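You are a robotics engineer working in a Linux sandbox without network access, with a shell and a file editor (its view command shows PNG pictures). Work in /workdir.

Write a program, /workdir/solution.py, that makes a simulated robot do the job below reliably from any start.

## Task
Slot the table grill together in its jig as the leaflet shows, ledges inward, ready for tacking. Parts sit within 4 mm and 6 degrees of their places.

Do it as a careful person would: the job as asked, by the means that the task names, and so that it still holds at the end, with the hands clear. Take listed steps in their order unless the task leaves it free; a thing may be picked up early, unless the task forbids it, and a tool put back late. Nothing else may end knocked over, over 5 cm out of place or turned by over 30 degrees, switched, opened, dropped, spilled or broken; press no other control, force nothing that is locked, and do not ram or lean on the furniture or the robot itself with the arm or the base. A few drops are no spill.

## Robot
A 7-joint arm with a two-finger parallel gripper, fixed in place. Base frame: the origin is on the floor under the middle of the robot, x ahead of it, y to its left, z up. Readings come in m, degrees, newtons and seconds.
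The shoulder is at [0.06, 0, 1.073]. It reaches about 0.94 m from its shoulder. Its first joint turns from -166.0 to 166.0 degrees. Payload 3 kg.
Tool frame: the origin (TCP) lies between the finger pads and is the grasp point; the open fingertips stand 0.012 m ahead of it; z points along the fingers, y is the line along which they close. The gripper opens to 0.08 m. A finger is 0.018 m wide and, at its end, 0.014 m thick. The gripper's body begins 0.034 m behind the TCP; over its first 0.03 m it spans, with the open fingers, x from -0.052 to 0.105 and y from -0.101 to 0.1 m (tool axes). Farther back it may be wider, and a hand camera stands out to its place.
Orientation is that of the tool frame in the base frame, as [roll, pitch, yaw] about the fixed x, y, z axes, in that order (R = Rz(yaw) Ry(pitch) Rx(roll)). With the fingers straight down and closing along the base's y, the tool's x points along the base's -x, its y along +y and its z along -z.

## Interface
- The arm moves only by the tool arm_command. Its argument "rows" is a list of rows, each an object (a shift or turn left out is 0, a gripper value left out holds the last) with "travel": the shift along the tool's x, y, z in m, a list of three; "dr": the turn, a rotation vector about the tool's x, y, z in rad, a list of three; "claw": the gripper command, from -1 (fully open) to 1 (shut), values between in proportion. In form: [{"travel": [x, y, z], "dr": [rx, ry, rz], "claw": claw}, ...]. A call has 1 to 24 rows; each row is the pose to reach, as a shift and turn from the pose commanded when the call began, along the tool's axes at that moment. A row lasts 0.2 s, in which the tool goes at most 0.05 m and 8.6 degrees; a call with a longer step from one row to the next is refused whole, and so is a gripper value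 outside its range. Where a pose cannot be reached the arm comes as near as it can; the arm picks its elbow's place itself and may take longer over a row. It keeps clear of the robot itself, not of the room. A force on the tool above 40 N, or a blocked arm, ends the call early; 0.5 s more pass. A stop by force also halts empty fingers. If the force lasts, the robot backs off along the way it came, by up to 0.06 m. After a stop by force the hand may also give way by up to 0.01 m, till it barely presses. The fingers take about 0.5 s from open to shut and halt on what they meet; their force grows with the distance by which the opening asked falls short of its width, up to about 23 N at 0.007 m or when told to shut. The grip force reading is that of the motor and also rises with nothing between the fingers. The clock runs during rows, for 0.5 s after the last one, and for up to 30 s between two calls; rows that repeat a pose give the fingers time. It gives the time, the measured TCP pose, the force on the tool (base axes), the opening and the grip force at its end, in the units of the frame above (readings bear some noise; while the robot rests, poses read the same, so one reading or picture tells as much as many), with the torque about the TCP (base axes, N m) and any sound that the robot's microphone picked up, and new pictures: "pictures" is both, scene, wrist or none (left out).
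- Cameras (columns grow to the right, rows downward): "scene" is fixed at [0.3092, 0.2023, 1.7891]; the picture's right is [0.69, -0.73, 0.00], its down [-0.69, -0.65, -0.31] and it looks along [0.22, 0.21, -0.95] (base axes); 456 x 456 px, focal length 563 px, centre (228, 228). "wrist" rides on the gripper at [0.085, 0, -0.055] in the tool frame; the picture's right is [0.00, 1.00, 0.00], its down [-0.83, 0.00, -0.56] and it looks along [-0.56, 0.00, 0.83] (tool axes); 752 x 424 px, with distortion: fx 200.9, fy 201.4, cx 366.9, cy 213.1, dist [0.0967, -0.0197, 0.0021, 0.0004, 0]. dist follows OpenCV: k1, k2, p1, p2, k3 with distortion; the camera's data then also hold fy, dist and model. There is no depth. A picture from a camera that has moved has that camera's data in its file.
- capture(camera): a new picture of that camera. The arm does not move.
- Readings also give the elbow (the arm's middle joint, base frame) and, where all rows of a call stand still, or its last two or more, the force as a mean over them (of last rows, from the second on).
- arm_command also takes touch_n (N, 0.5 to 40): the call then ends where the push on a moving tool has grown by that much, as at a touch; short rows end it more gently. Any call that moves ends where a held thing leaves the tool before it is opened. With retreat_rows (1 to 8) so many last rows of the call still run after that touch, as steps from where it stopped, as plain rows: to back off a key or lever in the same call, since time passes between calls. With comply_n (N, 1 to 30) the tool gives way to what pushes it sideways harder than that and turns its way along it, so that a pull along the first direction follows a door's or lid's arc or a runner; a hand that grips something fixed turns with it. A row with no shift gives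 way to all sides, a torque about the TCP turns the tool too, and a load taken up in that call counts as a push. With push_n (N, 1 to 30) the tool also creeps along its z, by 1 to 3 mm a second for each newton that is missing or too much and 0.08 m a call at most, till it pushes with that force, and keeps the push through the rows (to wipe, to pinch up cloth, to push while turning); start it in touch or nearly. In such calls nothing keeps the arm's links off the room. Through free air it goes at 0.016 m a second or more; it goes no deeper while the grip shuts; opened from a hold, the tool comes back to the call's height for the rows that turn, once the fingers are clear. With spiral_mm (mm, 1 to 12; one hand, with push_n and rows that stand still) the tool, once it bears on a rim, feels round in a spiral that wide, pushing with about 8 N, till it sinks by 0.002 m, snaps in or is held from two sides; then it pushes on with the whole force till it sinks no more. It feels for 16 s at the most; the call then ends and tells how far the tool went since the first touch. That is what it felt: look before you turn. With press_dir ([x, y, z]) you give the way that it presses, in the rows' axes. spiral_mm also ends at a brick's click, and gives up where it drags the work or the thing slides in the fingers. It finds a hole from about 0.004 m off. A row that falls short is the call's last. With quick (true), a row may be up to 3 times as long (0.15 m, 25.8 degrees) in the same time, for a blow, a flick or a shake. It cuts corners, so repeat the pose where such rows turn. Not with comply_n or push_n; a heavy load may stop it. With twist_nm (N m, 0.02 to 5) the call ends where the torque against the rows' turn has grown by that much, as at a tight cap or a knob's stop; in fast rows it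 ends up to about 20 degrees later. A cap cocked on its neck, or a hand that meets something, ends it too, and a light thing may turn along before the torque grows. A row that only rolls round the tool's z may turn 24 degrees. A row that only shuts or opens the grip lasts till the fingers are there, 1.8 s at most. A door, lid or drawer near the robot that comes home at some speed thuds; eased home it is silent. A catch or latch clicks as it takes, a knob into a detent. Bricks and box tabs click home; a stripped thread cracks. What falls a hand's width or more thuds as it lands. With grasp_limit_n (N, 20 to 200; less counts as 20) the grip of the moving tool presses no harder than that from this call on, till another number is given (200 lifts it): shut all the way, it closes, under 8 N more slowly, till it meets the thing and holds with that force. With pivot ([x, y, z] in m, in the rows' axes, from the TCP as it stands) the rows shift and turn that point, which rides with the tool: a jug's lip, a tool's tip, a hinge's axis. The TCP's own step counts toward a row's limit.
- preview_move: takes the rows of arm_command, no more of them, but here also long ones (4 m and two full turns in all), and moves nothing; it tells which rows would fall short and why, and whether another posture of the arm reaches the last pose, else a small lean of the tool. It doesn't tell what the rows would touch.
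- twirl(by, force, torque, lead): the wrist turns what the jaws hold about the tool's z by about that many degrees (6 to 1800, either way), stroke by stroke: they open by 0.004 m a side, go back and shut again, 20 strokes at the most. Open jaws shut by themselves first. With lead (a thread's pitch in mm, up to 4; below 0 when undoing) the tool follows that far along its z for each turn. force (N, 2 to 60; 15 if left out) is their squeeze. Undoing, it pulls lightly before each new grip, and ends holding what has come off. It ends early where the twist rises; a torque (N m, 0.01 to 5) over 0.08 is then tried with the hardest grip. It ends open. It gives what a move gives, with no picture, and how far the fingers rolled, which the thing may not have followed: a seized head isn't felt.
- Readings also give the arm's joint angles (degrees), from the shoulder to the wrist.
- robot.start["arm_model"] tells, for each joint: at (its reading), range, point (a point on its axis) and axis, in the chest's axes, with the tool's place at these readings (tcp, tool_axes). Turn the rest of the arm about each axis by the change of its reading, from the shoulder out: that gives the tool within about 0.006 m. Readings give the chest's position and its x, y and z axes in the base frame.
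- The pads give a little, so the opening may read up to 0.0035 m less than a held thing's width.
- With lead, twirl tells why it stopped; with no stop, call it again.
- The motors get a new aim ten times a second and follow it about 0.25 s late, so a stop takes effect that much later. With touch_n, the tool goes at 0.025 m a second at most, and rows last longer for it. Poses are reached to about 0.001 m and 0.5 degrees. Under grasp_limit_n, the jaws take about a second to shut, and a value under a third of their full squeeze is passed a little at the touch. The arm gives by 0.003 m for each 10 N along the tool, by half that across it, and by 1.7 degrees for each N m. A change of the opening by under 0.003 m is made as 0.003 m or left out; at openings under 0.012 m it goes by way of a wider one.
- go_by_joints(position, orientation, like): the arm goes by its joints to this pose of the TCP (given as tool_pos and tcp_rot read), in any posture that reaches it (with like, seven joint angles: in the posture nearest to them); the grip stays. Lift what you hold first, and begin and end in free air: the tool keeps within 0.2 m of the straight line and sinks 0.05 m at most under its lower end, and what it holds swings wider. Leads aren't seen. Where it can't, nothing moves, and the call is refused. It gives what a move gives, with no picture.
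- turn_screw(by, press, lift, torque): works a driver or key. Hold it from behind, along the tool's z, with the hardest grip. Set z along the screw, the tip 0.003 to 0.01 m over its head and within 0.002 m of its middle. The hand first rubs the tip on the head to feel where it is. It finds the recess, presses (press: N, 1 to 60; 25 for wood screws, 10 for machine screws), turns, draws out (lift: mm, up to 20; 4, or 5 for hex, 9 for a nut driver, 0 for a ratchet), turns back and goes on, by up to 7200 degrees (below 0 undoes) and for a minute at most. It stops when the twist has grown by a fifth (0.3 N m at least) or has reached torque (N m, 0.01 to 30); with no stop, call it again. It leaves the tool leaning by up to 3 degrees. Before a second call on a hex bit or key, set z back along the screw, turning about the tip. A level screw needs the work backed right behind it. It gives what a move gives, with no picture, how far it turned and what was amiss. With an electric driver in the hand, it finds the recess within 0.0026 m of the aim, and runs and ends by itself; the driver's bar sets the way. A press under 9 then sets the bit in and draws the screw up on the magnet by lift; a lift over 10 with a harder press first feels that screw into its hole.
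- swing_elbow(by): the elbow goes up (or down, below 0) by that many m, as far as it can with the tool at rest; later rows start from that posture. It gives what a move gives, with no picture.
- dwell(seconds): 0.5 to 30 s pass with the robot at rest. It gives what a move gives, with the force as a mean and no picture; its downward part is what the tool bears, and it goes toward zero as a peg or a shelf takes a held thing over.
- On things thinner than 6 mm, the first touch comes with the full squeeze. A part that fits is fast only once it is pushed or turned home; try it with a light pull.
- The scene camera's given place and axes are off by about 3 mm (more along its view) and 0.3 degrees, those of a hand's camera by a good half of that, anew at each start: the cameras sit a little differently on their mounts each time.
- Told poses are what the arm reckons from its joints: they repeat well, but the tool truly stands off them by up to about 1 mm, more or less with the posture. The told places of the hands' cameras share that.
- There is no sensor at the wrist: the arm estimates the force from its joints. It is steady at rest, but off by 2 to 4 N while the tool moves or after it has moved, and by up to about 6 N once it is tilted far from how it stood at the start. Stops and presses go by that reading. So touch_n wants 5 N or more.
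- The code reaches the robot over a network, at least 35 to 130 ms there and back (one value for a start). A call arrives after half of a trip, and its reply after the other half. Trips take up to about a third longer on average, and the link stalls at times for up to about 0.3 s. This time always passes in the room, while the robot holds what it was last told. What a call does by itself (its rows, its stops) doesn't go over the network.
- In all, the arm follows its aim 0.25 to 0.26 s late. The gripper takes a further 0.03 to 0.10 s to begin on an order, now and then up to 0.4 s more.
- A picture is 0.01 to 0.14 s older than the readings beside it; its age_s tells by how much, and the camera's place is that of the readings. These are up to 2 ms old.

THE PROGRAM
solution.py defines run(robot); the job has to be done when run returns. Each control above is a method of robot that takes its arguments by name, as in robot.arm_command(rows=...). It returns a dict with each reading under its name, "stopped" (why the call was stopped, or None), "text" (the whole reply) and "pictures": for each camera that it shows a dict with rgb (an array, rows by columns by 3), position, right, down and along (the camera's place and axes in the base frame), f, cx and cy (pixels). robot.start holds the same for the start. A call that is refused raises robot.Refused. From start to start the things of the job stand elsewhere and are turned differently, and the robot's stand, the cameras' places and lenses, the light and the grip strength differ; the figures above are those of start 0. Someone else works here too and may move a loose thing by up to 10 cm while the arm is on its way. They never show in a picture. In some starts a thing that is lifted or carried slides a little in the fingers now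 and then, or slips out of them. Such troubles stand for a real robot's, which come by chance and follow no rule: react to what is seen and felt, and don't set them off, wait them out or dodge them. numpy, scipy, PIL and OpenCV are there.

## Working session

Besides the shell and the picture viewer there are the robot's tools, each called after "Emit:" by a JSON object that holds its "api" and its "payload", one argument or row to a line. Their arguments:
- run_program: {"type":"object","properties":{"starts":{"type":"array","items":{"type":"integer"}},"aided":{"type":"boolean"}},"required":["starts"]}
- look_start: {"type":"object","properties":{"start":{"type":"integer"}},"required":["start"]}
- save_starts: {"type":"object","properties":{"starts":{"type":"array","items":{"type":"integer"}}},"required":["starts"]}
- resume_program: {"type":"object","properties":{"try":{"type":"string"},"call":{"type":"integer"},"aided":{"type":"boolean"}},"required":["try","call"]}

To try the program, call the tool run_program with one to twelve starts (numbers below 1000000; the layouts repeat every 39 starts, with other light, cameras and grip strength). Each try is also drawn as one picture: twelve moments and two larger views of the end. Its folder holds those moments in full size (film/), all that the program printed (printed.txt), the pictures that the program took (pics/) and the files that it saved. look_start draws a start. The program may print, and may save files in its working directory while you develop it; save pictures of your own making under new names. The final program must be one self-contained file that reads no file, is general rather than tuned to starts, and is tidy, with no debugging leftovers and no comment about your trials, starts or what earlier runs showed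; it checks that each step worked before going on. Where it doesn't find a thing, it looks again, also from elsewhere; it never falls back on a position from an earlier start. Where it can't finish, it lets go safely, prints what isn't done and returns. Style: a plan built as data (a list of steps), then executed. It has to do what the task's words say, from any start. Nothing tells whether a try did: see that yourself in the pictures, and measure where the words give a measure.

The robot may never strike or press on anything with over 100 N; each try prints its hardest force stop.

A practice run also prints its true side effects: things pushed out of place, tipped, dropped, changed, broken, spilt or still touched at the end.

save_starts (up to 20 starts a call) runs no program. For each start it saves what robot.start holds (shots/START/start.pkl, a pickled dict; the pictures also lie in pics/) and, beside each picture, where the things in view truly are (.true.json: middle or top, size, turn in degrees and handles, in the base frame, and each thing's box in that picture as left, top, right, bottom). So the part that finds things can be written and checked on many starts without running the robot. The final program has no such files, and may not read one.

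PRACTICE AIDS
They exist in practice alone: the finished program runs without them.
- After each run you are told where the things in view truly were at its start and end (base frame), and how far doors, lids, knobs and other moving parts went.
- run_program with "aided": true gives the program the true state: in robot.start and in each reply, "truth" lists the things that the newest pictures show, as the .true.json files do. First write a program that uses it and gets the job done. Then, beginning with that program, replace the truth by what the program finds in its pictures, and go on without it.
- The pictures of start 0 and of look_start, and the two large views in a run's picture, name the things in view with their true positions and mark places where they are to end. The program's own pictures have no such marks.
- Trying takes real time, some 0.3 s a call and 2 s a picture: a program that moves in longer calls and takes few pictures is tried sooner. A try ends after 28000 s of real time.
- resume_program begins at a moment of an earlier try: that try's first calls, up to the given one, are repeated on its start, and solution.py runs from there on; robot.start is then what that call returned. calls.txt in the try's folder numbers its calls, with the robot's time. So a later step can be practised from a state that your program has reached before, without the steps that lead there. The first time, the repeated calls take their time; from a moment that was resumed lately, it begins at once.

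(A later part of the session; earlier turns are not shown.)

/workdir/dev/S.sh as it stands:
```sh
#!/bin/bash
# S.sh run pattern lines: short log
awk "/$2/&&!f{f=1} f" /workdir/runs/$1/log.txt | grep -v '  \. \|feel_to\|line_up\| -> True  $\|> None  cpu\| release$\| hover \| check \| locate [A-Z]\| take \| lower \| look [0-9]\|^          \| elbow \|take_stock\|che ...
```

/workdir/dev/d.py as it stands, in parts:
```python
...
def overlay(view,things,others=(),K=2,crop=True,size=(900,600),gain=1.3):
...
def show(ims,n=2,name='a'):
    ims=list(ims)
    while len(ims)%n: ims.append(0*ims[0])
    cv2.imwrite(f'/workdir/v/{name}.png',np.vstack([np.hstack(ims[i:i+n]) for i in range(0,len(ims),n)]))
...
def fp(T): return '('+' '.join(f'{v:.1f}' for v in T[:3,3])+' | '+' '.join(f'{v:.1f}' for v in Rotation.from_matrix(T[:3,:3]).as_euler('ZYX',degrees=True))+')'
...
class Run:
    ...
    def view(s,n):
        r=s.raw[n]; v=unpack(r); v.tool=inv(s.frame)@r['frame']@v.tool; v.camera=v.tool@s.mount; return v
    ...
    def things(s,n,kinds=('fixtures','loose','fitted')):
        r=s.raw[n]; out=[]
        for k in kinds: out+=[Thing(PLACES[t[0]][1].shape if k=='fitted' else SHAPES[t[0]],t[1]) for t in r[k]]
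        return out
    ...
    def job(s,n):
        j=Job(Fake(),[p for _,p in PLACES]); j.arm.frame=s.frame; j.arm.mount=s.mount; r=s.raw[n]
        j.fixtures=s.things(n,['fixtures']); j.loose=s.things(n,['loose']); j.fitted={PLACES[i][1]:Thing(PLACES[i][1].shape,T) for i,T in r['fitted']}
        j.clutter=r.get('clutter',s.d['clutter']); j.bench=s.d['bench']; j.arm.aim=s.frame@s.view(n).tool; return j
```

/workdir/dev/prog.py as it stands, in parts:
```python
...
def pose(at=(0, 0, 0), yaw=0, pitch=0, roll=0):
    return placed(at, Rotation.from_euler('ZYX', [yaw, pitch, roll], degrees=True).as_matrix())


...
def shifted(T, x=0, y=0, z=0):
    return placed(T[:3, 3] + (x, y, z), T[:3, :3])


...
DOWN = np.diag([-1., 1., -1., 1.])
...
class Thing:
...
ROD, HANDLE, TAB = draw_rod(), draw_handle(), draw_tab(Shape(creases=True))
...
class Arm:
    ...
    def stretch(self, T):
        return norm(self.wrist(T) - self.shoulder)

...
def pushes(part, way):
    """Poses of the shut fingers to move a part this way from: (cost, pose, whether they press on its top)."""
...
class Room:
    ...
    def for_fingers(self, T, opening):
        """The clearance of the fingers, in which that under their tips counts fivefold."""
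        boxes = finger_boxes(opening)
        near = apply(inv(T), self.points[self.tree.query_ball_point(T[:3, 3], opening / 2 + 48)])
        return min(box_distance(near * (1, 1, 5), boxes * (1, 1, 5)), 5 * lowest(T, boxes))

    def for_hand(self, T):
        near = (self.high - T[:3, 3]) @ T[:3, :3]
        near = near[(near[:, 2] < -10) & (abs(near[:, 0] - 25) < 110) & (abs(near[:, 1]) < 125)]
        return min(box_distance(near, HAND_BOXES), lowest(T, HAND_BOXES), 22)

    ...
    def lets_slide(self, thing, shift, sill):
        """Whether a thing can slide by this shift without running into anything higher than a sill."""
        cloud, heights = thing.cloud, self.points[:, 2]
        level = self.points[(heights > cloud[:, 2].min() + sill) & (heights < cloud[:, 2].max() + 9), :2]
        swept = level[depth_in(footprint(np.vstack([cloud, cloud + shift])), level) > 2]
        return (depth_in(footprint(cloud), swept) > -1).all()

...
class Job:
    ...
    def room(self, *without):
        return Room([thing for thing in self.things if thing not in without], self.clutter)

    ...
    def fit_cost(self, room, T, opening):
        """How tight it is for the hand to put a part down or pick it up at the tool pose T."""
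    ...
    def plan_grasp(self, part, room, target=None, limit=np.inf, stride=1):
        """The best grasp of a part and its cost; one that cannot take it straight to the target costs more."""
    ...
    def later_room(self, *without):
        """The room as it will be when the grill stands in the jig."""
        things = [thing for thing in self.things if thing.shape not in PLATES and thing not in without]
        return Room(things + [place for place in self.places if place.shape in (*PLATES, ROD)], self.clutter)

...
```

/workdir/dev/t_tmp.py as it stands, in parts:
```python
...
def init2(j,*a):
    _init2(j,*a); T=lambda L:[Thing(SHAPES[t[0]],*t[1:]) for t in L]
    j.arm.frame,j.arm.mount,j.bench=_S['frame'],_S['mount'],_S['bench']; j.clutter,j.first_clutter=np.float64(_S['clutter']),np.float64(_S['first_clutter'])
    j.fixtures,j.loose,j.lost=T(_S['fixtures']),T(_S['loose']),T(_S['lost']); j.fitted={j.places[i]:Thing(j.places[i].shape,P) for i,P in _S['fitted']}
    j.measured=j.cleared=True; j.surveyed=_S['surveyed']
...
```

Emit:
{"api": "run_program", "payload": {
  "starts": [247,248,251,252,253,256,258,260,269,270],
  "aided": false
}}

```text
start 247: the program ran to its end; ended at 622 s after 289 calls; force stops 0; side effects: none; picture: runs/037_start247/film.png
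truly, at the start (base frame, m): end plate middle [0.705, 0.149, 0.798], turned 0.0 degrees; side plate middle [0.705, 0.237, 0.778], turned 0.0 degrees; grill handle middle [0.543, -0.009, 0.752], turned 64.0 degrees; end plate middle [0.705, 0.106, 0.798], turned 0.0 degrees; side plate middle [0.705, 0.194, 0.778], turned 0.0 degrees; grill handle middle [0.557, -0.137, 0.752], turned 71.0 degrees; charcoal plate middle [0.813, -0.277, 0.754], turned -162.0 degrees; grill rod middle [0.809, -0.079, 0.753], turned -176.0 degrees; grill rod middle [0.842, -0.019, 0.751], turned 163.0 degrees; grill rod middle [0.6, -0.295, 0.76], turned 0.0 degrees; grill rod middle [0.6, -0.335, 0.76], turned 0.0 degrees; grill rod middle [0.627, -0.403, 0.745], turned -13.0 degrees; short mitred tube middle [0.585, -0.452, 0.75], turned 0.0 degrees; short mitred tube middle [0.585, -0.504, 0.75], turned 0.0 degrees; locating peg middle [0.555, -0.565, 0.772], turned -90.0 degrees; locating peg middle [0.603, -0.565, 0.772], turned -90.0 degrees
truly, at the end (base frame, m): end plate middle [0.725, 0.014, 0.8], turned -180.0 degrees; side plate middle [0.665, -0.06, 0.82], turned 90.0 degrees; grill handle middle [0.725, 0.044, 0.84], turned 90.0 degrees; end plate middle [0.725, -0.134, 0.8], turned 0.0 degrees; side plate middle [0.785, -0.06, 0.82], turned 90.0 degrees; grill handle middle [0.724, -0.165, 0.84], turned -90.0 degrees; charcoal plate middle [0.724, -0.061, 0.807], turned 90.0 degrees; grill rod middle [0.725, -0.089, 0.849], turned -180.0 degrees; grill rod middle [0.725, -0.117, 0.849], turned 0.0 degrees; grill rod middle [0.726, -0.061, 0.849], turned 0.0 degrees; grill rod middle [0.725, -0.033, 0.849], turned 0.0 degrees; grill rod middle [0.726, -0.004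, 0.849], turned 0.0 degrees; leaflet middle [1.046, -0.106, 0.873], turned -92.0 degrees; long mitred tube middle [0.76, -0.452, 0.75], turned 0.0 degrees; short mitred tube middle [0.585, -0.452, 0.75], turned 0.0 degrees
The grill is slotted together.
time 621.6 cpu 100 views 73 calls 288

start 248: the program ran to its end; ended at 648 s after 303 calls; force stops 0; side effects: none; picture: runs/037_start248/film.png
truly, at the start (base frame, m): end plate middle [0.505, 0.049, 0.798], turned 0.0 degrees; side plate middle [0.505, 0.137, 0.778], turned 0.0 degrees; grill handle middle [0.369, -0.06, 0.752], turned 107.0 degrees; end plate middle [0.505, 0.006, 0.798], turned 0.0 degrees; side plate middle [0.505, 0.094, 0.778], turned 0.0 degrees; grill handle middle [0.357, -0.253, 0.752], turned -20.0 degrees; charcoal plate middle [0.612, -0.392, 0.754], turned -68.0 degrees; grill rod middle [0.492, -0.188, 0.753], turned 0.0 degrees; grill rod middle [0.57, -0.126, 0.753], turned -22.0 degrees; grill rod middle [0.4, -0.395, 0.76], turned 0.0 degrees; grill rod middle [0.4, -0.435, 0.76], turned 0.0 degrees; grill rod middle [0.466, -0.512, 0.745], turned -6.0 degrees
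truly, at the end (base frame, m): end plate middle [0.525, -0.086, 0.8], turned -180.0 degrees; side plate middle [0.585, -0.16, 0.82], turned 90.0 degrees; grill handle middle [0.525, -0.055, 0.84], turned 90.0 degrees; end plate middle [0.525, -0.234, 0.8], turned 0.0 degrees; side plate middle [0.465, -0.16, 0.82], turned 90.0 degrees; grill handle middle [0.525, -0.265, 0.84], turned -90.0 degrees; charcoal plate middle [0.525, -0.16, 0.807], turned -90.0 degrees; grill rod middle [0.525, -0.133, 0.849], turned 0.0 degrees; grill rod middle [0.525, -0.189, 0.849], turned -180.0 degrees; grill rod middle [0.525, -0.217, 0.849], turned 0.0 degrees; grill rod middle [0.525, -0.161, 0.849], turned 0.0 degrees; grill rod middle [0.525, -0.104, 0.849], turned 0.0 degrees; leaflet middle [0.845, -0.257, 0.873], turned -92.0 degrees; long mitred tube middle [0.56, -0.552, 0.75], turned 0.0 degrees; short mitred tube middle [0.385, -0.552, 0.75], turned 0.0 degrees
The grill is slotted together.
time 648.1 cpu 107 views 75 calls 302

start 251: the program ran to its end; ended at 668 s after 309 calls; force stops 0; side effects: none; picture: runs/037_start251/film.png
truly, at the start (base frame, m): end plate middle [0.505, 0.049, 0.798], turned 0.0 degrees; side plate middle [0.505, 0.137, 0.778], turned 0.0 degrees; grill handle middle [0.356, -0.004, 0.752], turned 113.0 degrees; end plate middle [0.505, 0.006, 0.798], turned 0.0 degrees; side plate middle [0.505, 0.094, 0.778], turned 0.0 degrees; grill handle middle [0.344, -0.112, 0.752], turned 72.0 degrees; charcoal plate middle [0.602, -0.406, 0.754], turned 86.0 degrees; grill rod middle [0.288, -0.304, 0.745], turned 86.0 degrees; grill rod middle [0.415, -0.352, 0.748], turned -119.0 degrees; grill rod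 middle [0.566, -0.16, 0.753], turned 159.0 degrees; grill rod middle [0.492, -0.54, 0.745], turned 5.0 degrees; grill rod middle [0.4, -0.475, 0.76], turned 0.0 degrees; leaflet middle [0.825, -0.238, 0.873], turned -100.0 degrees
truly, at the end (base frame, m): end plate middle [0.525, -0.086, 0.8], turned -180.0 degrees; side plate middle [0.585, -0.16, 0.82], turned 90.0 degrees; grill handle middle [0.526, -0.055, 0.84], turned 90.0 degrees; end plate middle [0.526, -0.234, 0.8], turned 0.0 degrees; side plate middle [0.465, -0.16, 0.82], turned 90.0 degrees; grill handle middle [0.525, -0.265, 0.84], turned -90.0 degrees; charcoal plate middle [0.526, -0.16, 0.807], turned -90.0 degrees; grill rod middle [0.526, -0.133, 0.849], turned -180.0 degrees; grill rod middle [0.526, -0.16, 0.849], turned 0.0 degrees; grill rod middle [0.525, -0.217, 0.849], turned 0.0 degrees; grill rod middle [0.526, -0.104, 0.849], turned 0.0 degrees; grill rod middle [0.525, -0.188, 0.849], turned 0.0 degrees; leaflet middle [0.825, -0.238, 0.873], turned -100.0 degrees; long mitred tube middle [0.549, -0.562, 0.75], turned 0.0 degrees; short mitred tube middle [0.374, -0.562, 0.75], turned 0.0 degrees
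The grill is slotted together.
time 667.7 cpu 128 views 73 calls 308

start 252: the program ran to its end; ended at 593 s after 289 calls; force stops 0; side effects: none; picture: runs/037_start252/film.png
truly, at the start (base frame, m): end plate middle [0.322, 0.604, 0.798], turned 45.0 degrees; side plate middle [0.26, 0.666, 0.778], turned 45.0 degrees; grill handle middle [0.315, 0.41, 0.752], turned 23.0 degrees; end plate middle [0.353, 0.573, 0.798], turned 45.0 degrees; side plate middle [0.291, 0.636, 0.778], turned 45.0 degrees; grill handle middle [0.406, 0.291, 0.752], turned -168.0 degrees; charcoal plate middle [0.677, 0.341, 0.754], turned -65.0 degrees; grill rod middle [0.506, 0.272, 0.76], turned 45.0 degrees; grill rod middle [0.488, 0.461, 0.753], turned 175.0 degrees; grill rod middle [0.562, 0.216, 0.76], turned 45.0 degrees; grill rod middle [0.59, 0.187, 0.76], turned 45.0 degrees; grill rod middle [0.725, 0.21, 0.745], turned -146.0 degrees; top tool cabinet drawer middle [-0.312, 0.453, 0.872], slid to 0.0 (shut 0.0, open 0.375)
truly, at the end (base frame, m): end plate middle [0.432, 0.522, 0.8], turned -135.0 degrees; side plate middle [0.442, 0.428, 0.82], turned 135.0 degrees; grill handle middle [0.41, 0.544, 0.84], turned 135.0 degrees; end plate middle [0.537, 0.418, 0.8], turned 45.0 degrees; side plate middle [0.527, 0.513, 0.82], turned 135.0 degrees; grill handle middle [0.558, 0.396, 0.84], turned -45.0 degrees; charcoal plate middle [0.484, 0.469, 0.807], turned 135.0 degrees; grill rod middle [0.524, 0.43, 0.849], turned 45.0 degrees; grill rod middle [0.505, 0.45, 0.849], turned 45.0 degrees; grill rod middle [0.485, 0.47, 0.849], turned 45.0 degrees; grill rod middle [0.465, 0.49, 0.849], turned 45.0 degrees; grill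 rod middle [0.444, 0.51, 0.849], turned 45.0 degrees; leaflet middle [0.772, 0.571, 0.873], turned -46.0 degrees; long mitred tube middle [0.812, 0.258, 0.75], turned 47.0 degrees; short mitred tube middle [0.693, 0.129, 0.75], turned 47.0 degrees
truly, parts that move: top tool cabinet drawer slides from 0 (shut) to 375 (open) mm: 0 at the start, 0 to 0 on the way, 0 at the end
The grill is slotted together.
time 592.9 cpu 100 views 70 calls 288

start 253: the program ran to its end; ended at 656 s after 310 calls; force stops 0; side effects: none; picture: runs/037_start253/film.png
truly, at the start (base frame, m): end plate middle [0.605, 0.049, 0.798], turned 0.0 degrees; side plate middle [0.605, 0.137, 0.778], turned 0.0 degrees; grill handle middle [0.45, -0.098, 0.752], turned -62.0 degrees; end plate middle [0.605, 0.006, 0.798], turned 0.0 degrees; side plate middle [0.605, 0.094, 0.778], turned 0.0 degrees; grill handle middle [0.456, -0.232, 0.752], turned 93.0 degrees; charcoal plate middle [0.709, -0.413, 0.754], turned 179.0 degrees; grill rod middle [0.5, -0.315, 0.76], turned 0.0 degrees; grill rod middle [0.5, -0.355, 0.76], turned 0.0 degrees; grill rod middle [0.5, -0.395, 0.76], turned 0.0 degrees; grill rod middle [0.559, -0.504, 0.745], turned -7.0 degrees; grill rod middle [0.645, -0.157, 0.753], turned -74.0 degrees
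truly, at the end (base frame, m): end plate middle [0.625, -0.086, 0.8], turned 180.0 degrees; side plate middle [0.565, -0.16, 0.82], turned 90.0 degrees; grill handle middle [0.625, -0.265, 0.84], turned -90.0 degrees; end plate middle [0.625, -0.234, 0.8], turned 0.0 degrees; side plate middle [0.686, -0.16, 0.82], turned 90.0 degrees; grill handle middle [0.625, -0.055, 0.84], turned 90.0 degrees; charcoal plate middle [0.626, -0.159, 0.807], turned -90.0 degrees; grill rod middle [0.625, -0.217, 0.849], turned 0.0 degrees; grill rod middle [0.625, -0.188, 0.849], turned 0.0 degrees; grill rod middle [0.625, -0.132, 0.849], turned 0.0 degrees; grill rod middle [0.625, -0.104, 0.849], turned 0.0 degrees; grill rod middle [0.626, -0.16, 0.849], turned 180.0 degrees; leaflet middle [0.926, -0.068, 0.873], turned -82.0 degrees; long mitred tube middle [0.66, -0.552, 0.75], turned 0.0 degrees; short mitred tube middle [0.485, -0.552, 0.75], turned 0.0 degrees
clear the jig: the fingers met something on their way down
The grill is slotted together.
time 656.3 cpu 116 views 76 calls 309

start 256: the program ran to its end; ended at 695 s after 338 calls; force stops 0; side effects: none; picture: runs/037_start256/film.png
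truly, at the start (base frame, m): end plate middle [0.322, 0.675, 0.798], turned 45.0 degrees; side plate middle [0.26, 0.737, 0.778], turned 45.0 degrees; grill handle middle [0.315, 0.47, 0.752], turned 131.0 degrees; end plate middle [0.353, 0.644, 0.798], turned 45.0 degrees; side plate middle [0.291, 0.706, 0.778], turned 45.0 degrees; grill handle middle [0.227, 0.566, 0.752], turned 141.0 degrees; charcoal plate middle [0.728, 0.411, 0.754], turned -32.0 degrees; grill rod middle [0.532, 0.527, 0.753], turned -76.0 degrees; grill rod middle [0.586, 0.635, 0.749], turned -81.0 degrees; grill rod middle [0.42, 0.393, 0.745], turned 143.0 degrees; grill rod middle [0.59, 0.258, 0.76], turned 45.0 degrees; grill rod middle [0.664, 0.245, 0.745], turned 52.0 degrees; short mitred tube middle [0.663, 0.165, 0.75], turned 45.0 degrees; locating peg middle [0.721, 0.064, 0.772], turned -45.0 degrees; short mitred tube middle [0.699, 0.128, 0.75], turned 45.0 degrees
truly, at the end (base frame, m): end plate middle [0.432, 0.593, 0.801], turned -135.0 degrees; side plate middle [0.442, 0.498, 0.82], turned 135.0 degrees; grill handle middle [0.41, 0.615, 0.84], turned 135.0 degrees; end plate middle [0.537, 0.489, 0.801], turned 45.0 degrees; side plate middle [0.527, 0.583, 0.82], turned 135.0 degrees; grill handle middle [0.559, 0.467, 0.84], turned -45.0 degrees; charcoal plate middle [0.484, 0.541, 0.807], turned 135.0 degrees; grill rod middle [0.485, 0.541, 0.849], turned -135.0 degrees; grill rod middle [0.505, 0.521, 0.849], turned 45.0 degrees; grill rod middle [0.525, 0.501, 0.849], turned 45.0 degrees; grill rod middle [0.465, 0.56, 0.849], turned 45.0 degrees; grill rod middle [0.445, 0.581, 0.849], turned 45.0 degrees; leaflet middle [0.724, 0.731, 0.873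], turned -45.0 degrees; long mitred tube middle [0.786, 0.288, 0.75], turned 45.0 degrees; short mitred tube middle [0.663, 0.165, 0.75], turned 45.0 degrees
The grill is slotted together.
time 695.0 cpu 120 views 79 calls 337

start 258: the program ran to its end; ended at 785 s after 356 calls; force stops 0; side effects: none; picture: runs/037_start258/film.png
truly, at the start (base frame, m): end plate middle [0.252, 0.604, 0.798], turned 45.0 degrees; side plate middle [0.19, 0.666, 0.778], turned 45.0 degrees; grill handle middle [0.227, 0.427, 0.752], turned 115.0 degrees; end plate middle [0.282, 0.573, 0.798], turned 45.0 degrees; side plate middle [0.22, 0.636, 0.778], turned 45.0 degrees; grill handle middle [0.312, 0.331, 0.752], turned -115.0 degrees; charcoal plate middle [0.636, 0.305, 0.754], turned 135.0 degrees; grill rod middle [0.606, 0.078, 0.745], turned 47.0 degrees; grill rod middle [0.389, 0.185, 0.745], turned -45.0 degrees; grill rod middle [0.47, 0.43, 0.753], turned -18.0 degrees; grill rod middle [0.52, 0.187, 0.76], turned 45.0 degrees; grill rod middle [0.548, 0.159, 0.76], turned 45.0 degrees; short mitred tube middle [0.592, 0.094, 0.75], turned 45.0 degrees; short mitred tube middle [0.629, 0.057, 0.75], turned 45.0 degrees; long mitred tube middle [0.716, 0.218, 0.75], turned 45.0 degrees; locating peg middle [0.651, -0.007, 0.772], turned -45.0 degrees
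truly, at the end (base frame, m): end plate middle [0.362, 0.523, 0.8], turned -135.0 degrees; side plate middle [0.372, 0.428, 0.82], turned 135.0 degrees; grill handle middle [0.488, 0.397, 0.84], turned -45.0 degrees; end plate middle [0.466, 0.418, 0.8], turned 45.0 degrees; side plate middle [0.456, 0.513, 0.82], turned 135.0 degrees; grill handle middle [0.34, 0.544, 0.84], turned 135.0 degrees; charcoal plate middle [0.414, 0.47, 0.807], turned -45.0 degrees; grill rod middle [0.374, 0.51, 0.849], turned 45.0 degrees; grill rod middle [0.395, 0.49, 0.849], turned -135.0 degrees; grill rod middle [0.414, 0.47, 0.849], turned -135.0 degrees; grill rod middle [0.434, 0.45, 0.849], turned 45.0 degrees; grill rod middle [0.454, 0.431, 0.849], turned 45.0 degrees; leaflet middle [0.579, 0.639, 0.873], turned -49.0 degrees; long mitred tube middle [0.716, 0.218, 0.75], turned 45.0 degrees; short mitred tube middle [0.592, 0.094, 0.75], turned 45.0 degrees
fit the near side plate: the part slipped out of the fingers
The grill is slotted together.
time 785.2 cpu 187 views 93 calls 355

start 260: the program ran to its end; ended at 604 s after 292 calls; force stops 0; side effects: none; picture: runs/037_start260/film.png
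truly, at the start (base frame, m): end plate middle [0.322, 0.604, 0.798], turned 45.0 degrees; side plate middle [0.26, 0.666, 0.778], turned 45.0 degrees; grill handle middle [0.245, 0.475, 0.752], turned -55.0 degrees; end plate middle [0.353, 0.573, 0.798], turned 45.0 degrees; side plate middle [0.291, 0.636, 0.778], turned 45.0 degrees; grill handle middle [0.367, 0.342, 0.752], turned -92.0 degrees; charcoal plate middle [0.738, 0.333, 0.754], turned 121.0 degrees; grill rod middle [0.473, 0.151, 0.745], turned 135.0 degrees; grill rod middle [0.499, 0.467, 0.753], turned 104.0 degrees; grill rod middle [0.562, 0.216, 0.76], turned 45.0 degrees; grill rod middle [0.59, 0.187, 0.76], turned 45.0 degrees; grill rod middle [0.653, 0.155, 0.745], turned 37.0 degrees; locating peg middle [0.721, -0.007, 0.772], turned -45.0 degrees; short mitred tube middle [0.663, 0.094, 0.75], turned 45.0 degrees; short mitred tube middle [0.699, 0.057, 0.75], turned 45.0 degrees; locating peg middle [0.755, 0.027, 0.772], turned -45.0 degrees
truly, at the end (base frame, m): end plate middle [0.432, 0.522, 0.8], turned -135.0 degrees; side plate middle [0.442, 0.428, 0.82], turned 135.0 degrees; grill handle middle [0.558, 0.396, 0.84], turned -45.0 degrees; end plate middle [0.537, 0.418, 0.8], turned 45.0 degrees; side plate middle [0.527, 0.513, 0.82], turned 135.0 degrees; grill handle middle [0.41, 0.543, 0.84], turned 135.0 degrees; charcoal plate middle [0.485, 0.469, 0.807], turned -45.0 degrees; grill rod middle [0.445, 0.51, 0.849], turned 45.0 degrees; grill rod middle [0.525, 0.431, 0.849], turned 45.0 degrees; grill rod middle [0.504, 0.449, 0.849], turned 45.0 degrees; grill rod middle [0.484, 0.469, 0.849], turned 45.0 degrees; grill rod middle [0.465, 0.49, 0.849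], turned 45.0 degrees; leaflet middle [0.621, 0.707, 0.873], turned -52.0 degrees; long mitred tube middle [0.786, 0.218, 0.75], turned 45.0 degrees; short mitred tube middle [0.663, 0.094, 0.75], turned 45.0 degrees
The grill is slotted together.
time 603.5 cpu 101 views 70 calls 291

start 269: the program ran to its end; ended at 1017 s after 301 calls; force stops 0; side effects: none; picture: runs/037_start269/film.png
truly, at the start (base frame, m): end plate middle [0.287, 0.568, 0.798], turned 45.0 degrees; side plate middle [0.225, 0.631, 0.778], turned 45.0 degrees; grill handle middle [0.214, 0.44, 0.752], turned 16.0 degrees; end plate middle [0.318, 0.538, 0.798], turned 45.0 degrees; side plate middle [0.255, 0.6, 0.778], turned 45.0 degrees; grill handle middle [0.295, 0.33, 0.752], turned -74.0 degrees; charcoal plate middle [0.627, 0.297, 0.754], turned -35.0 degrees; grill rod middle [0.36, 0.546, 0.745], turned -144.0 degrees; grill rod middle [0.443, 0.117, 0.745], turned 137.0 degrees; grill rod middle [0.416, 0.232, 0.745], turned -140.0 degrees; grill rod middle [0.491, 0.436, 0.753], turned -56.0 degrees; grill rod middle [0.723, 0.209, 0.745], turned 40.0 degrees; short mitred tube middle [0.627, 0.059, 0.75], turned 45.0 degrees; short mitred tube middle [0.664, 0.022, 0.75], turned 45.0 degrees; long mitred tube middle [0.751, 0.182, 0.75], turned 45.0 degrees; locating peg middle [0.72, -0.008, 0.772], turned -45.0 degrees
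truly, at the end (base frame, m): end plate middle [0.287, 0.568, 0.798], turned 45.0 degrees; side plate middle [0.225, 0.631, 0.778], turned 45.0 degrees; grill handle middle [0.214, 0.44, 0.752], turned 16.0 degrees; end plate middle [0.318, 0.538, 0.798], turned 45.0 degrees; side plate middle [0.255, 0.6, 0.778], turned 45.0 degrees; grill handle middle [0.295, 0.33, 0.752], turned -74.0 degrees; charcoal plate middle [0.627, 0.297, 0.754], turned -35.0 degrees; grill rod middle [0.359, 0.547, 0.745], turned -145.0 degrees; grill rod middle [0.443, 0.117, 0.745], turned 137.0 degrees; grill rod middle [0.416, 0.232, 0.745], turned -140.0 degrees; grill rod middle [0.526, 0.181, 0.76], turned -135.0 degrees; grill rod middle [0.723, 0.209, 0.745], turned 40.0 degrees; short mitred tube middle [0.627, 0.059, 0.75], turned 45.0 degrees; long mitred tube middle [0.751, 0.182, 0.75], turned 45.0 degrees; short mitred tube middle [0.664, 0.022, 0.75], turned 45.0 degrees; long mitred tube middle [0.788, 0.146, 0.75], turned 45.0 degrees
clear the jig: the fingers missed the rod
clear the jig: there is no room to grasp the rod
clear the jig: there is no room to grasp the rod
clear the jig: there is no room to grasp the rod
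clear the jig: there is no room to grasp the rod
clear the jig: there is no room to grasp the rod
clear the jig: there is no room to grasp the rod
clear the jig: there is no room to grasp the rod
clear the jig: there is no room to grasp the rod
Not done: clear the jig, fit the right end plate, fit the left end plate, fit the far side plate, fit the near side plate, fit the charcoal plate, fit rod 1, fit rod 2, fit rod 3, fit rod 4, fit rod 5, fit the right handle, fit the left handle
time 1016.7 cpu 517 views 134 calls 300

start 270: the program ran to its end; ended at 788 s after 346 calls; force stops 0; side effects: none; picture: runs/037_start270/film.png
truly, at the start (base frame, m): end plate middle [0.216, 0.498, 0.798], turned 45.0 degrees; side plate middle [0.154, 0.56, 0.778], turned 45.0 degrees; grill handle middle [0.122, 0.362, 0.752], turned -133.0 degrees; end plate middle [0.247, 0.467, 0.798], turned 45.0 degrees; side plate middle [0.185, 0.53, 0.778], turned 45.0 degrees; grill handle middle [0.293, 0.203, 0.752], turned -124.0 degrees; charcoal plate middle [0.562, 0.232, 0.754], turned -45.0 degrees; grill rod middle [0.438, 0.331, 0.753], turned 85.0 degrees; grill rod middle [0.386, 0.185, 0.745], turned -33.0 degrees; grill rod middle [0.623, 0.129, 0.745], turned 44.0 degrees; grill rod middle [0.426, 0.026, 0.745], turned 144.0 degrees; grill rod middle [0.249, 0.163, 0.745], turned -49.0 degrees; short mitred tube middle [0.556, -0.012, 0.75], turned 45.0 degrees; short mitred tube middle [0.593, -0.049, 0.75], turned 45.0 degrees; locating peg middle [0.615, -0.113, 0.772], turned -45.0 degrees; locating peg middle [0.649, -0.079, 0.772], turned -45.0 degrees
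truly, at the end (base frame, m): end plate middle [0.326, 0.416, 0.8], turned -135.0 degrees; side plate middle [0.336, 0.321, 0.82], turned 135.0 degrees; grill handle middle [0.453, 0.29, 0.84], turned -45.0 degrees; end plate middle [0.431, 0.312, 0.8], turned 45.0 degrees; side plate middle [0.421, 0.406, 0.82], turned -45.0 degrees; grill handle middle [0.305, 0.438, 0.84], turned 135.0 degrees; charcoal plate middle [0.378, 0.364, 0.807], turned -45.0 degrees; grill rod middle [0.418, 0.324, 0.849], turned 45.0 degrees; grill rod middle [0.378, 0.364, 0.849], turned 45.0 degrees; grill rod middle [0.399, 0.345, 0.849], turned 45.0 degrees; grill rod middle [0.36, 0.384, 0.849], turned -135.0 degrees; grill rod middle [0.338, 0.403, 0.849], turned 45.0 degrees; leaflet middle [0.618, 0.472, 0.873], turned -35.0 degrees; long mitred tube middle [0.68, 0.112, 0.75], turned 45.0 degrees; short mitred tube middle [0.556, -0.012, 0.75], turned 45.0 degrees
clear the jig: the fingers met something on their way down
fit the charcoal plate: the part slipped out of the fingers
The grill is slotted together.
time 787.8 cpu 192 views 92 calls 345
```

```bash
cd /workdir/dev; grep -A14 "take_stock" ../runs/037_start269/log.txt | head -16 | cut -c1-100 | sed 's/^ *//'; ./S.sh 037_start269 'clear_jig' 12; grep -A12 "pick ROD" ../runs/037_start269/log.txt | grep -B12 -m1 "missed" | cut -c1-170; cat > a_.py <<'EOF'
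from d import *
r=Run('037_start269')
ns=[n for n,v in enumerate(r.raw) if 'locate' in v['stack']]; print(ns[:10])
show([overlay(r.view(n),[t for t in r.things(n+1) if t.shape is ROD],crop=False,size=(752,424)) for n in ns[2:6]])
EOF
python a_.py
```

```text
69.3 c36   take_stock [v0, v1, v2, v3, v4, v5, v6, v7, v8, v9, v10, v11, v12, v13, v14, v15, v16] 
JIG(0.0 0.0 0.0 | 0.0 0.0 0.0)s0.00
PLATE_RACK(-19.9 228.7 0.0 | 0.1 0.0 0.0)s0.48
ROD_RACK(-125.1 -234.4 0.3 | 0.0 -0.0 0.2)s0.47
END(-19.9 160.2 6.9 | 0.1 0.1 -0.1)s0.69
END(-19.9 202.7 6.9 | 0.0 0.1 -0.3)s0.44
SIDE(-19.9 297.5 7.0 | 0.0 0.1 0.2)s0.54
SIDE(-19.8 254.0 6.7 | 0.0 0.0 -0.4)s0.39
ROD(31.5 -29.4 11.7 | 78.9 -0.5 -0.0)s1.00
ROD(15.9 142.2 5.6 | 171.1 -0.5 0.0)s1.00
ROD(-166.9 -119.3 5.4 | 174.5 -0.3 0.0)s1.00
ROD(34.0 -352.4 5.4 | 174.4 -0.3 0.0)s1.00
ROD(-228.7 -220.2 5.3 | 92.6 0.2 0.0)s0.99
HANDLE(-184.3 182.2 0.2 | -28.9 -0.0 -0.0)s0.59
HANDLE(-171.4 56.4 0.4 | -118.6 -0.2 -0.1)s0.51
--
69 clear_jig
105 pick ROD(31 -29 12 | 78 0 -0)s1.00 G(0 0 9 | 0 0 0) o22 w9 a0 c2.8
119 put ROD(-125 -234 20 | 0 0 0)s0.00 8
125 read_grip -> None ROD(0 0 8 | 180 0 180)s0.00 
155 pick ROD(15 140 8 | 171 0 0)s1.00 G(-64 0 13 | 0 -20 3) o22 w9 a0 c13.1
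195 pick !! the fingers missed the rod
195 clear_jig
280 clear_jig
384 clear_jig
489 clear_jig
593 clear_jig
695 clear_jig
 119.4 c45     hover ROD(-125.1 -234.4 20.3 | 0.0 -0.0 0.2)s0.00 8
 125.0 c46         . 24 tool(-124.5 -234.4 49.3 | 0.1 -0.1 0.1) F [-0.9, 0.0, 2.0] gap 9.2 27.5N J [32, 24, -9, 136, 11, 20, -32]
 125.8 c47       look 19 tool(-124.5 -234.2 49.3 | 0.1 -0.1 0.2) gap 9.2
 125.8 c47      read_grip -> None ROD(0.4 0.0 8.1 | 180.0 0.0 180.0)s0.00  
--
 155.1 c56    pick ROD(15.2 140.8 8.9 | 171.0 -0.0 0.0)s1.00 G(-64.8 -0.7 13.2 | 0.0 -20.0 3.0) o22 w9.2 a0 c13.1
 185.4 c57        . 24 tool(72.6 141.6 147.9 | 148.9 -15.3 9.0) F [-1.7, 0.1, 1.1] gap 21.7 0.0N J [40, 48, 26, 75, -14, 77, -128]
 187.8 c58        . 9 tool(79.5 133.2 52.0 | 170.8 -20.0 3.3) F [-2.1, -0.8, 2.5] gap 21.7 0.1N J [40, 61, 27, 68, -19, 75, -149]
 190.0 c59        . 8 tool(79.4 132.2 25.2 | 170.8 -20.0 3.3) F [0.1, -1.5, 2.7] gap 21.7 0.0N J [40, 64, 26, 67, -20, 74, -149]
 192.2 c60        STOP stopped in row 8: touch tool(79.7 132.2 22.3 | 170.7 -20.0 3.4) F [-1.2, 0.7, 5.7] gap 21.7 []
 193.4 c61        . 2 tool(80.5 132.7 25.1 | 170.7 -19.9 3.2) F [-0.3, 0.5, 6.4] gap 0.0 22.1N J [40, 64, 26, 66, -20, 74, -149]
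 195.0 c62        . 2 tool(80.5 132.5 25.2 | 170.7 -20.0 3.3) F [-0.1, 0.2, 2.4] gap 22.0 0.1N J [40, 64, 26, 66, -20, 74, -149]
 195.0 c62    pick !! Trouble the fingers missed the rod
[17, 18, 20, 21, 22, 23, 36, 37, 50, 51]
```

View /workdir/v/a.png

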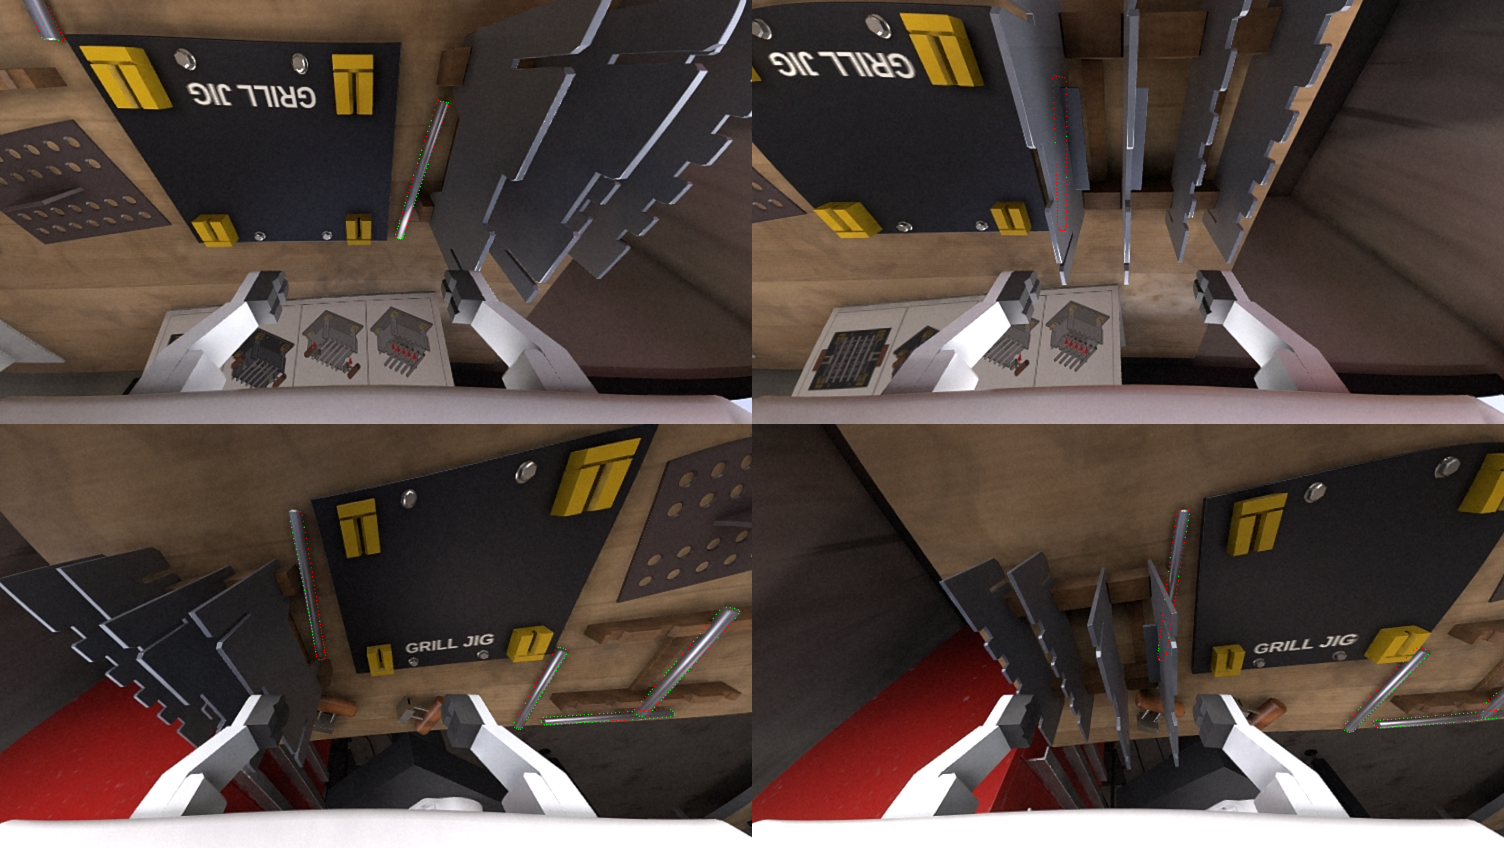

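```bash
cd /workdir/dev; ./S.sh 037_start269 'pick !!' 60 >/dev/null; grep "strays\|plan_push" ../runs/037_start269/log.txt | sed -n 1,8p | cut -c1-140; cat > a_.py <<'EOF'
from d import *
r=Run('037_start269'); j=r.job(22)
part=min(j.loose,key=lambda p:norm(p.at-(15,141,5))); part.pose=pose((15.9,142.2,5),170.5); room=j.room(part)
print('grasp',j.plan_grasp(part,room)[1],'later',j.plan_grasp(part,j.later_room(part))[1])
for turn in (170.5,-9.5,0,180):
    way=pose(yaw=turn)[:3,0]
    print('turn',turn,[(L,bool(room.lets_slide(part,L*way,7)),bool(room.lets_slide(part,L*way,3.5)),round(j.plan_grasp(Thing(ROD,shifted(part.pose,*L*way)),room,None,30,3)[1],1)) for L in (30,50,80,110)])
    hs=[(round(c,1),fp(T@DOWN),p,round(room.for_fingers(T,0),1),round(room.for_hand(T),1),round(j.arm.stretch(T)),[round(j.fit_cost(room,shifted(T,*k*30*way),0),1) for k in (0,1.1)]) for c,T,p in pushes(part,way)]
    for h in hs:
        if h[3]>0 and h[4]>-3: print('  ',*h)
EOF
python a_.py | sed 's/np.float64//g'
```

```text
 155.1 c56    plan_push ROD(15.2 140.8 8.9 | 171.0 -0.0 0.0)s1.00 room 21.93
 155.1 c56    plan_push -> None  cpu 6
 210.4 c67    plan_push ROD(15.6 142.2 8.2 | 171.1 -2.3 0.0)s1.00 room inf
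 210.4 c67    plan_push -> None  cpu 5
 312.6 c97    plan_push ROD(15.9 142.2 8.0 | 171.1 -2.3 0.0)s1.00 room inf
 312.6 c97    plan_push -> None  cpu 6
 418.8 c126   plan_push ROD(15.9 142.0 8.2 | 171.1 -2.4 0.0)s1.00 room inf
 418.8 c126   plan_push -> None  cpu 5
grasp inf later inf
turn 170.5 [(30, False, False, 30), (50, False, False, 30), (80, False, False, 30), (110, False, False, 30)]
   2.9 (89.9 129.8 22.1 | 170.5 0.0 0.0) True 9.2 1.9 612 [(5.0), inf]
   1.0 (108.8 124.5 15.3 | -99.5 10.0 0.0) False 3.7 2.8 620 [inf, inf]
   2.0 (108.4 122.5 16.3 | -99.5 20.0 0.0) False 2.8 9.0 611 [inf, inf]
   3.0 (108.1 120.5 16.8 | -99.5 30.0 0.0) False 2.0 10.1 605 [(3.9), inf]
   2.9 (89.9 129.8 22.1 | -9.5 0.0 0.0) True 9.2 -2.3 612 [inf, inf]
   3.0 (108.1 120.5 16.8 | 80.5 -30.0 0.0) False 2.0 4.7 605 [(6.6), (6.0)]
   2.0 (108.4 122.5 16.3 | 80.5 -20.0 -0.0) False 2.8 9.0 611 [(3.7), (5.2)]
   1.0 (108.8 124.5 15.3 | 80.5 -10.0 0.0) False 3.7 2.8 620 [(5.9), inf]
turn -9.5 [(30, True, True, (12.8)), (50, True, True, (9.9)), (80, True, True, (8.3)), (110, True, True, (6.6))]
   1.0 (89.9 129.8 22.1 | -9.5 0.0 0.0) True 9.2 -2.3 612 [inf, (4.8)]
   1.0 (89.9 129.8 22.1 | 170.5 0.0 0.0) True 9.2 1.9 612 [(5.0), (4.9)]
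turn 0 [(30, False, False, (14.8)), (50, False, False, (10.7)), (80, False, False, (9.7)), (110, False, False, (7.7))]
   1.8 (89.9 129.8 22.1 | 0.0 0.0 0.0) True 9.2 3.5 612 [(4.2), (0.0)]
   1.8 (89.9 129.8 22.1 | 90.0 0.0 0.0) True 9.2 0.9 612 [inf, inf]
   1.7 (75.3 132.3 22.1 | 90.0 0.0 0.0) True 9.2 -1.5 599 [inf, inf]
   1.8 (89.9 129.8 22.1 | 180.0 0.0 0.0) True 9.2 3.5 612 [(4.2), (5.2)]
   1.8 (89.9 129.8 22.1 | -90.0 0.0 0.0) True 9.2 0.9 612 [inf, inf]
   1.7 (75.3 132.3 22.1 | -90.0 0.0 0.0) True 9.2 -1.5 599 [inf, inf]
turn 180 [(30, False, False, 30), (50, False, False, 30), (80, False, False, (23.3)), (110, False, False, (17.7))]
   1.0 (106.7 129.7 15.3 | 180.0 -10.0 0.0) False 1.2 1.4 664 [inf, inf]
   0.0 (104.7 129.7 13.9 | 180.0 0.0 0.0) False 0.7 10.3 628 [inf, inf]
   3.7 (89.9 129.8 22.1 | 180.0 0.0 0.0) True 9.2 3.5 612 [(4.2), inf]
   1.0 (103.8 129.7 15.3 | 180.0 10.0 0.0) False 0.9 0.5 597 [inf, inf]
   0.0 (110.2 129.7 13.9 | -90.0 0.0 0.0) False 5.7 1.1 633 [inf, inf]
   3.7 (89.9 129.8 22.1 | -90.0 0.0 0.0) True 9.2 0.9 612 [inf, inf]
   3.2 (75.3 132.3 22.1 | -90.0 0.0 0.0) True 9.2 -1.5 599 [inf, inf]
   1.0 (110.2 127.5 15.3 | -90.0 10.0 0.0) False 4.6 10.3 627 [(1.2), (3.9)]
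   2.0 (110.2 125.4 16.3 | -90.0 20.0 0.0) False 3.7 10.3 623 [(2.2), (4.9)]
   3.0 (110.2 123.5 16.8 | -90.0 30.0 0.0) False 2.8 8.8 622 [(3.8), (5.8)]
   1.0 (103.8 129.7 15.3 | -0.0 -10.0 0.0) False 0.9 0.5 597 [inf, inf]
   0.0 (104.7 129.7 13.9 | -0.0 0.0 0.0) False 0.7 14.7 628 [inf, inf]
   3.7 (89.9 129.8 22.1 | -0.0 0.0 0.0) True 9.2 3.5 612 [(4.2), inf]
   1.0 (106.7 129.7 15.3 | -0.0 10.0 -0.0) False 1.2 15.1 664 [(3.8), inf]
   2.0 (108.3 129.7 16.3 | -0.0 20.0 0.0) False 0.7 15.1 702 [inf, inf]
   3.0 (110.2 123.5 16.8 | 90.0 -30.0 0.0) False 2.8 4.7 622 [(5.9), (5.9)]
   2.0 (110.2 125.4 16.3 | 90.0 -20.0 0.0) False 3.7 10.3 623 [(2.2), inf]
   1.0 (110.2 127.5 15.3 | 90.0 -10.0 0.0) False 4.6 10.3 627 [(1.2), inf]
   0.0 (110.2 129.7 13.9 | 90.0 0.0 0.0) False 5.7 1.1 633 [inf, inf]
   3.7 (89.9 129.8 22.1 | 90.0 0.0 0.0) True 9.2 0.9 612 [inf, inf]
   3.2 (75.3 132.3 22.1 | 90.0 0.0 0.0) True 9.2 -1.5 599 [inf, inf]
```

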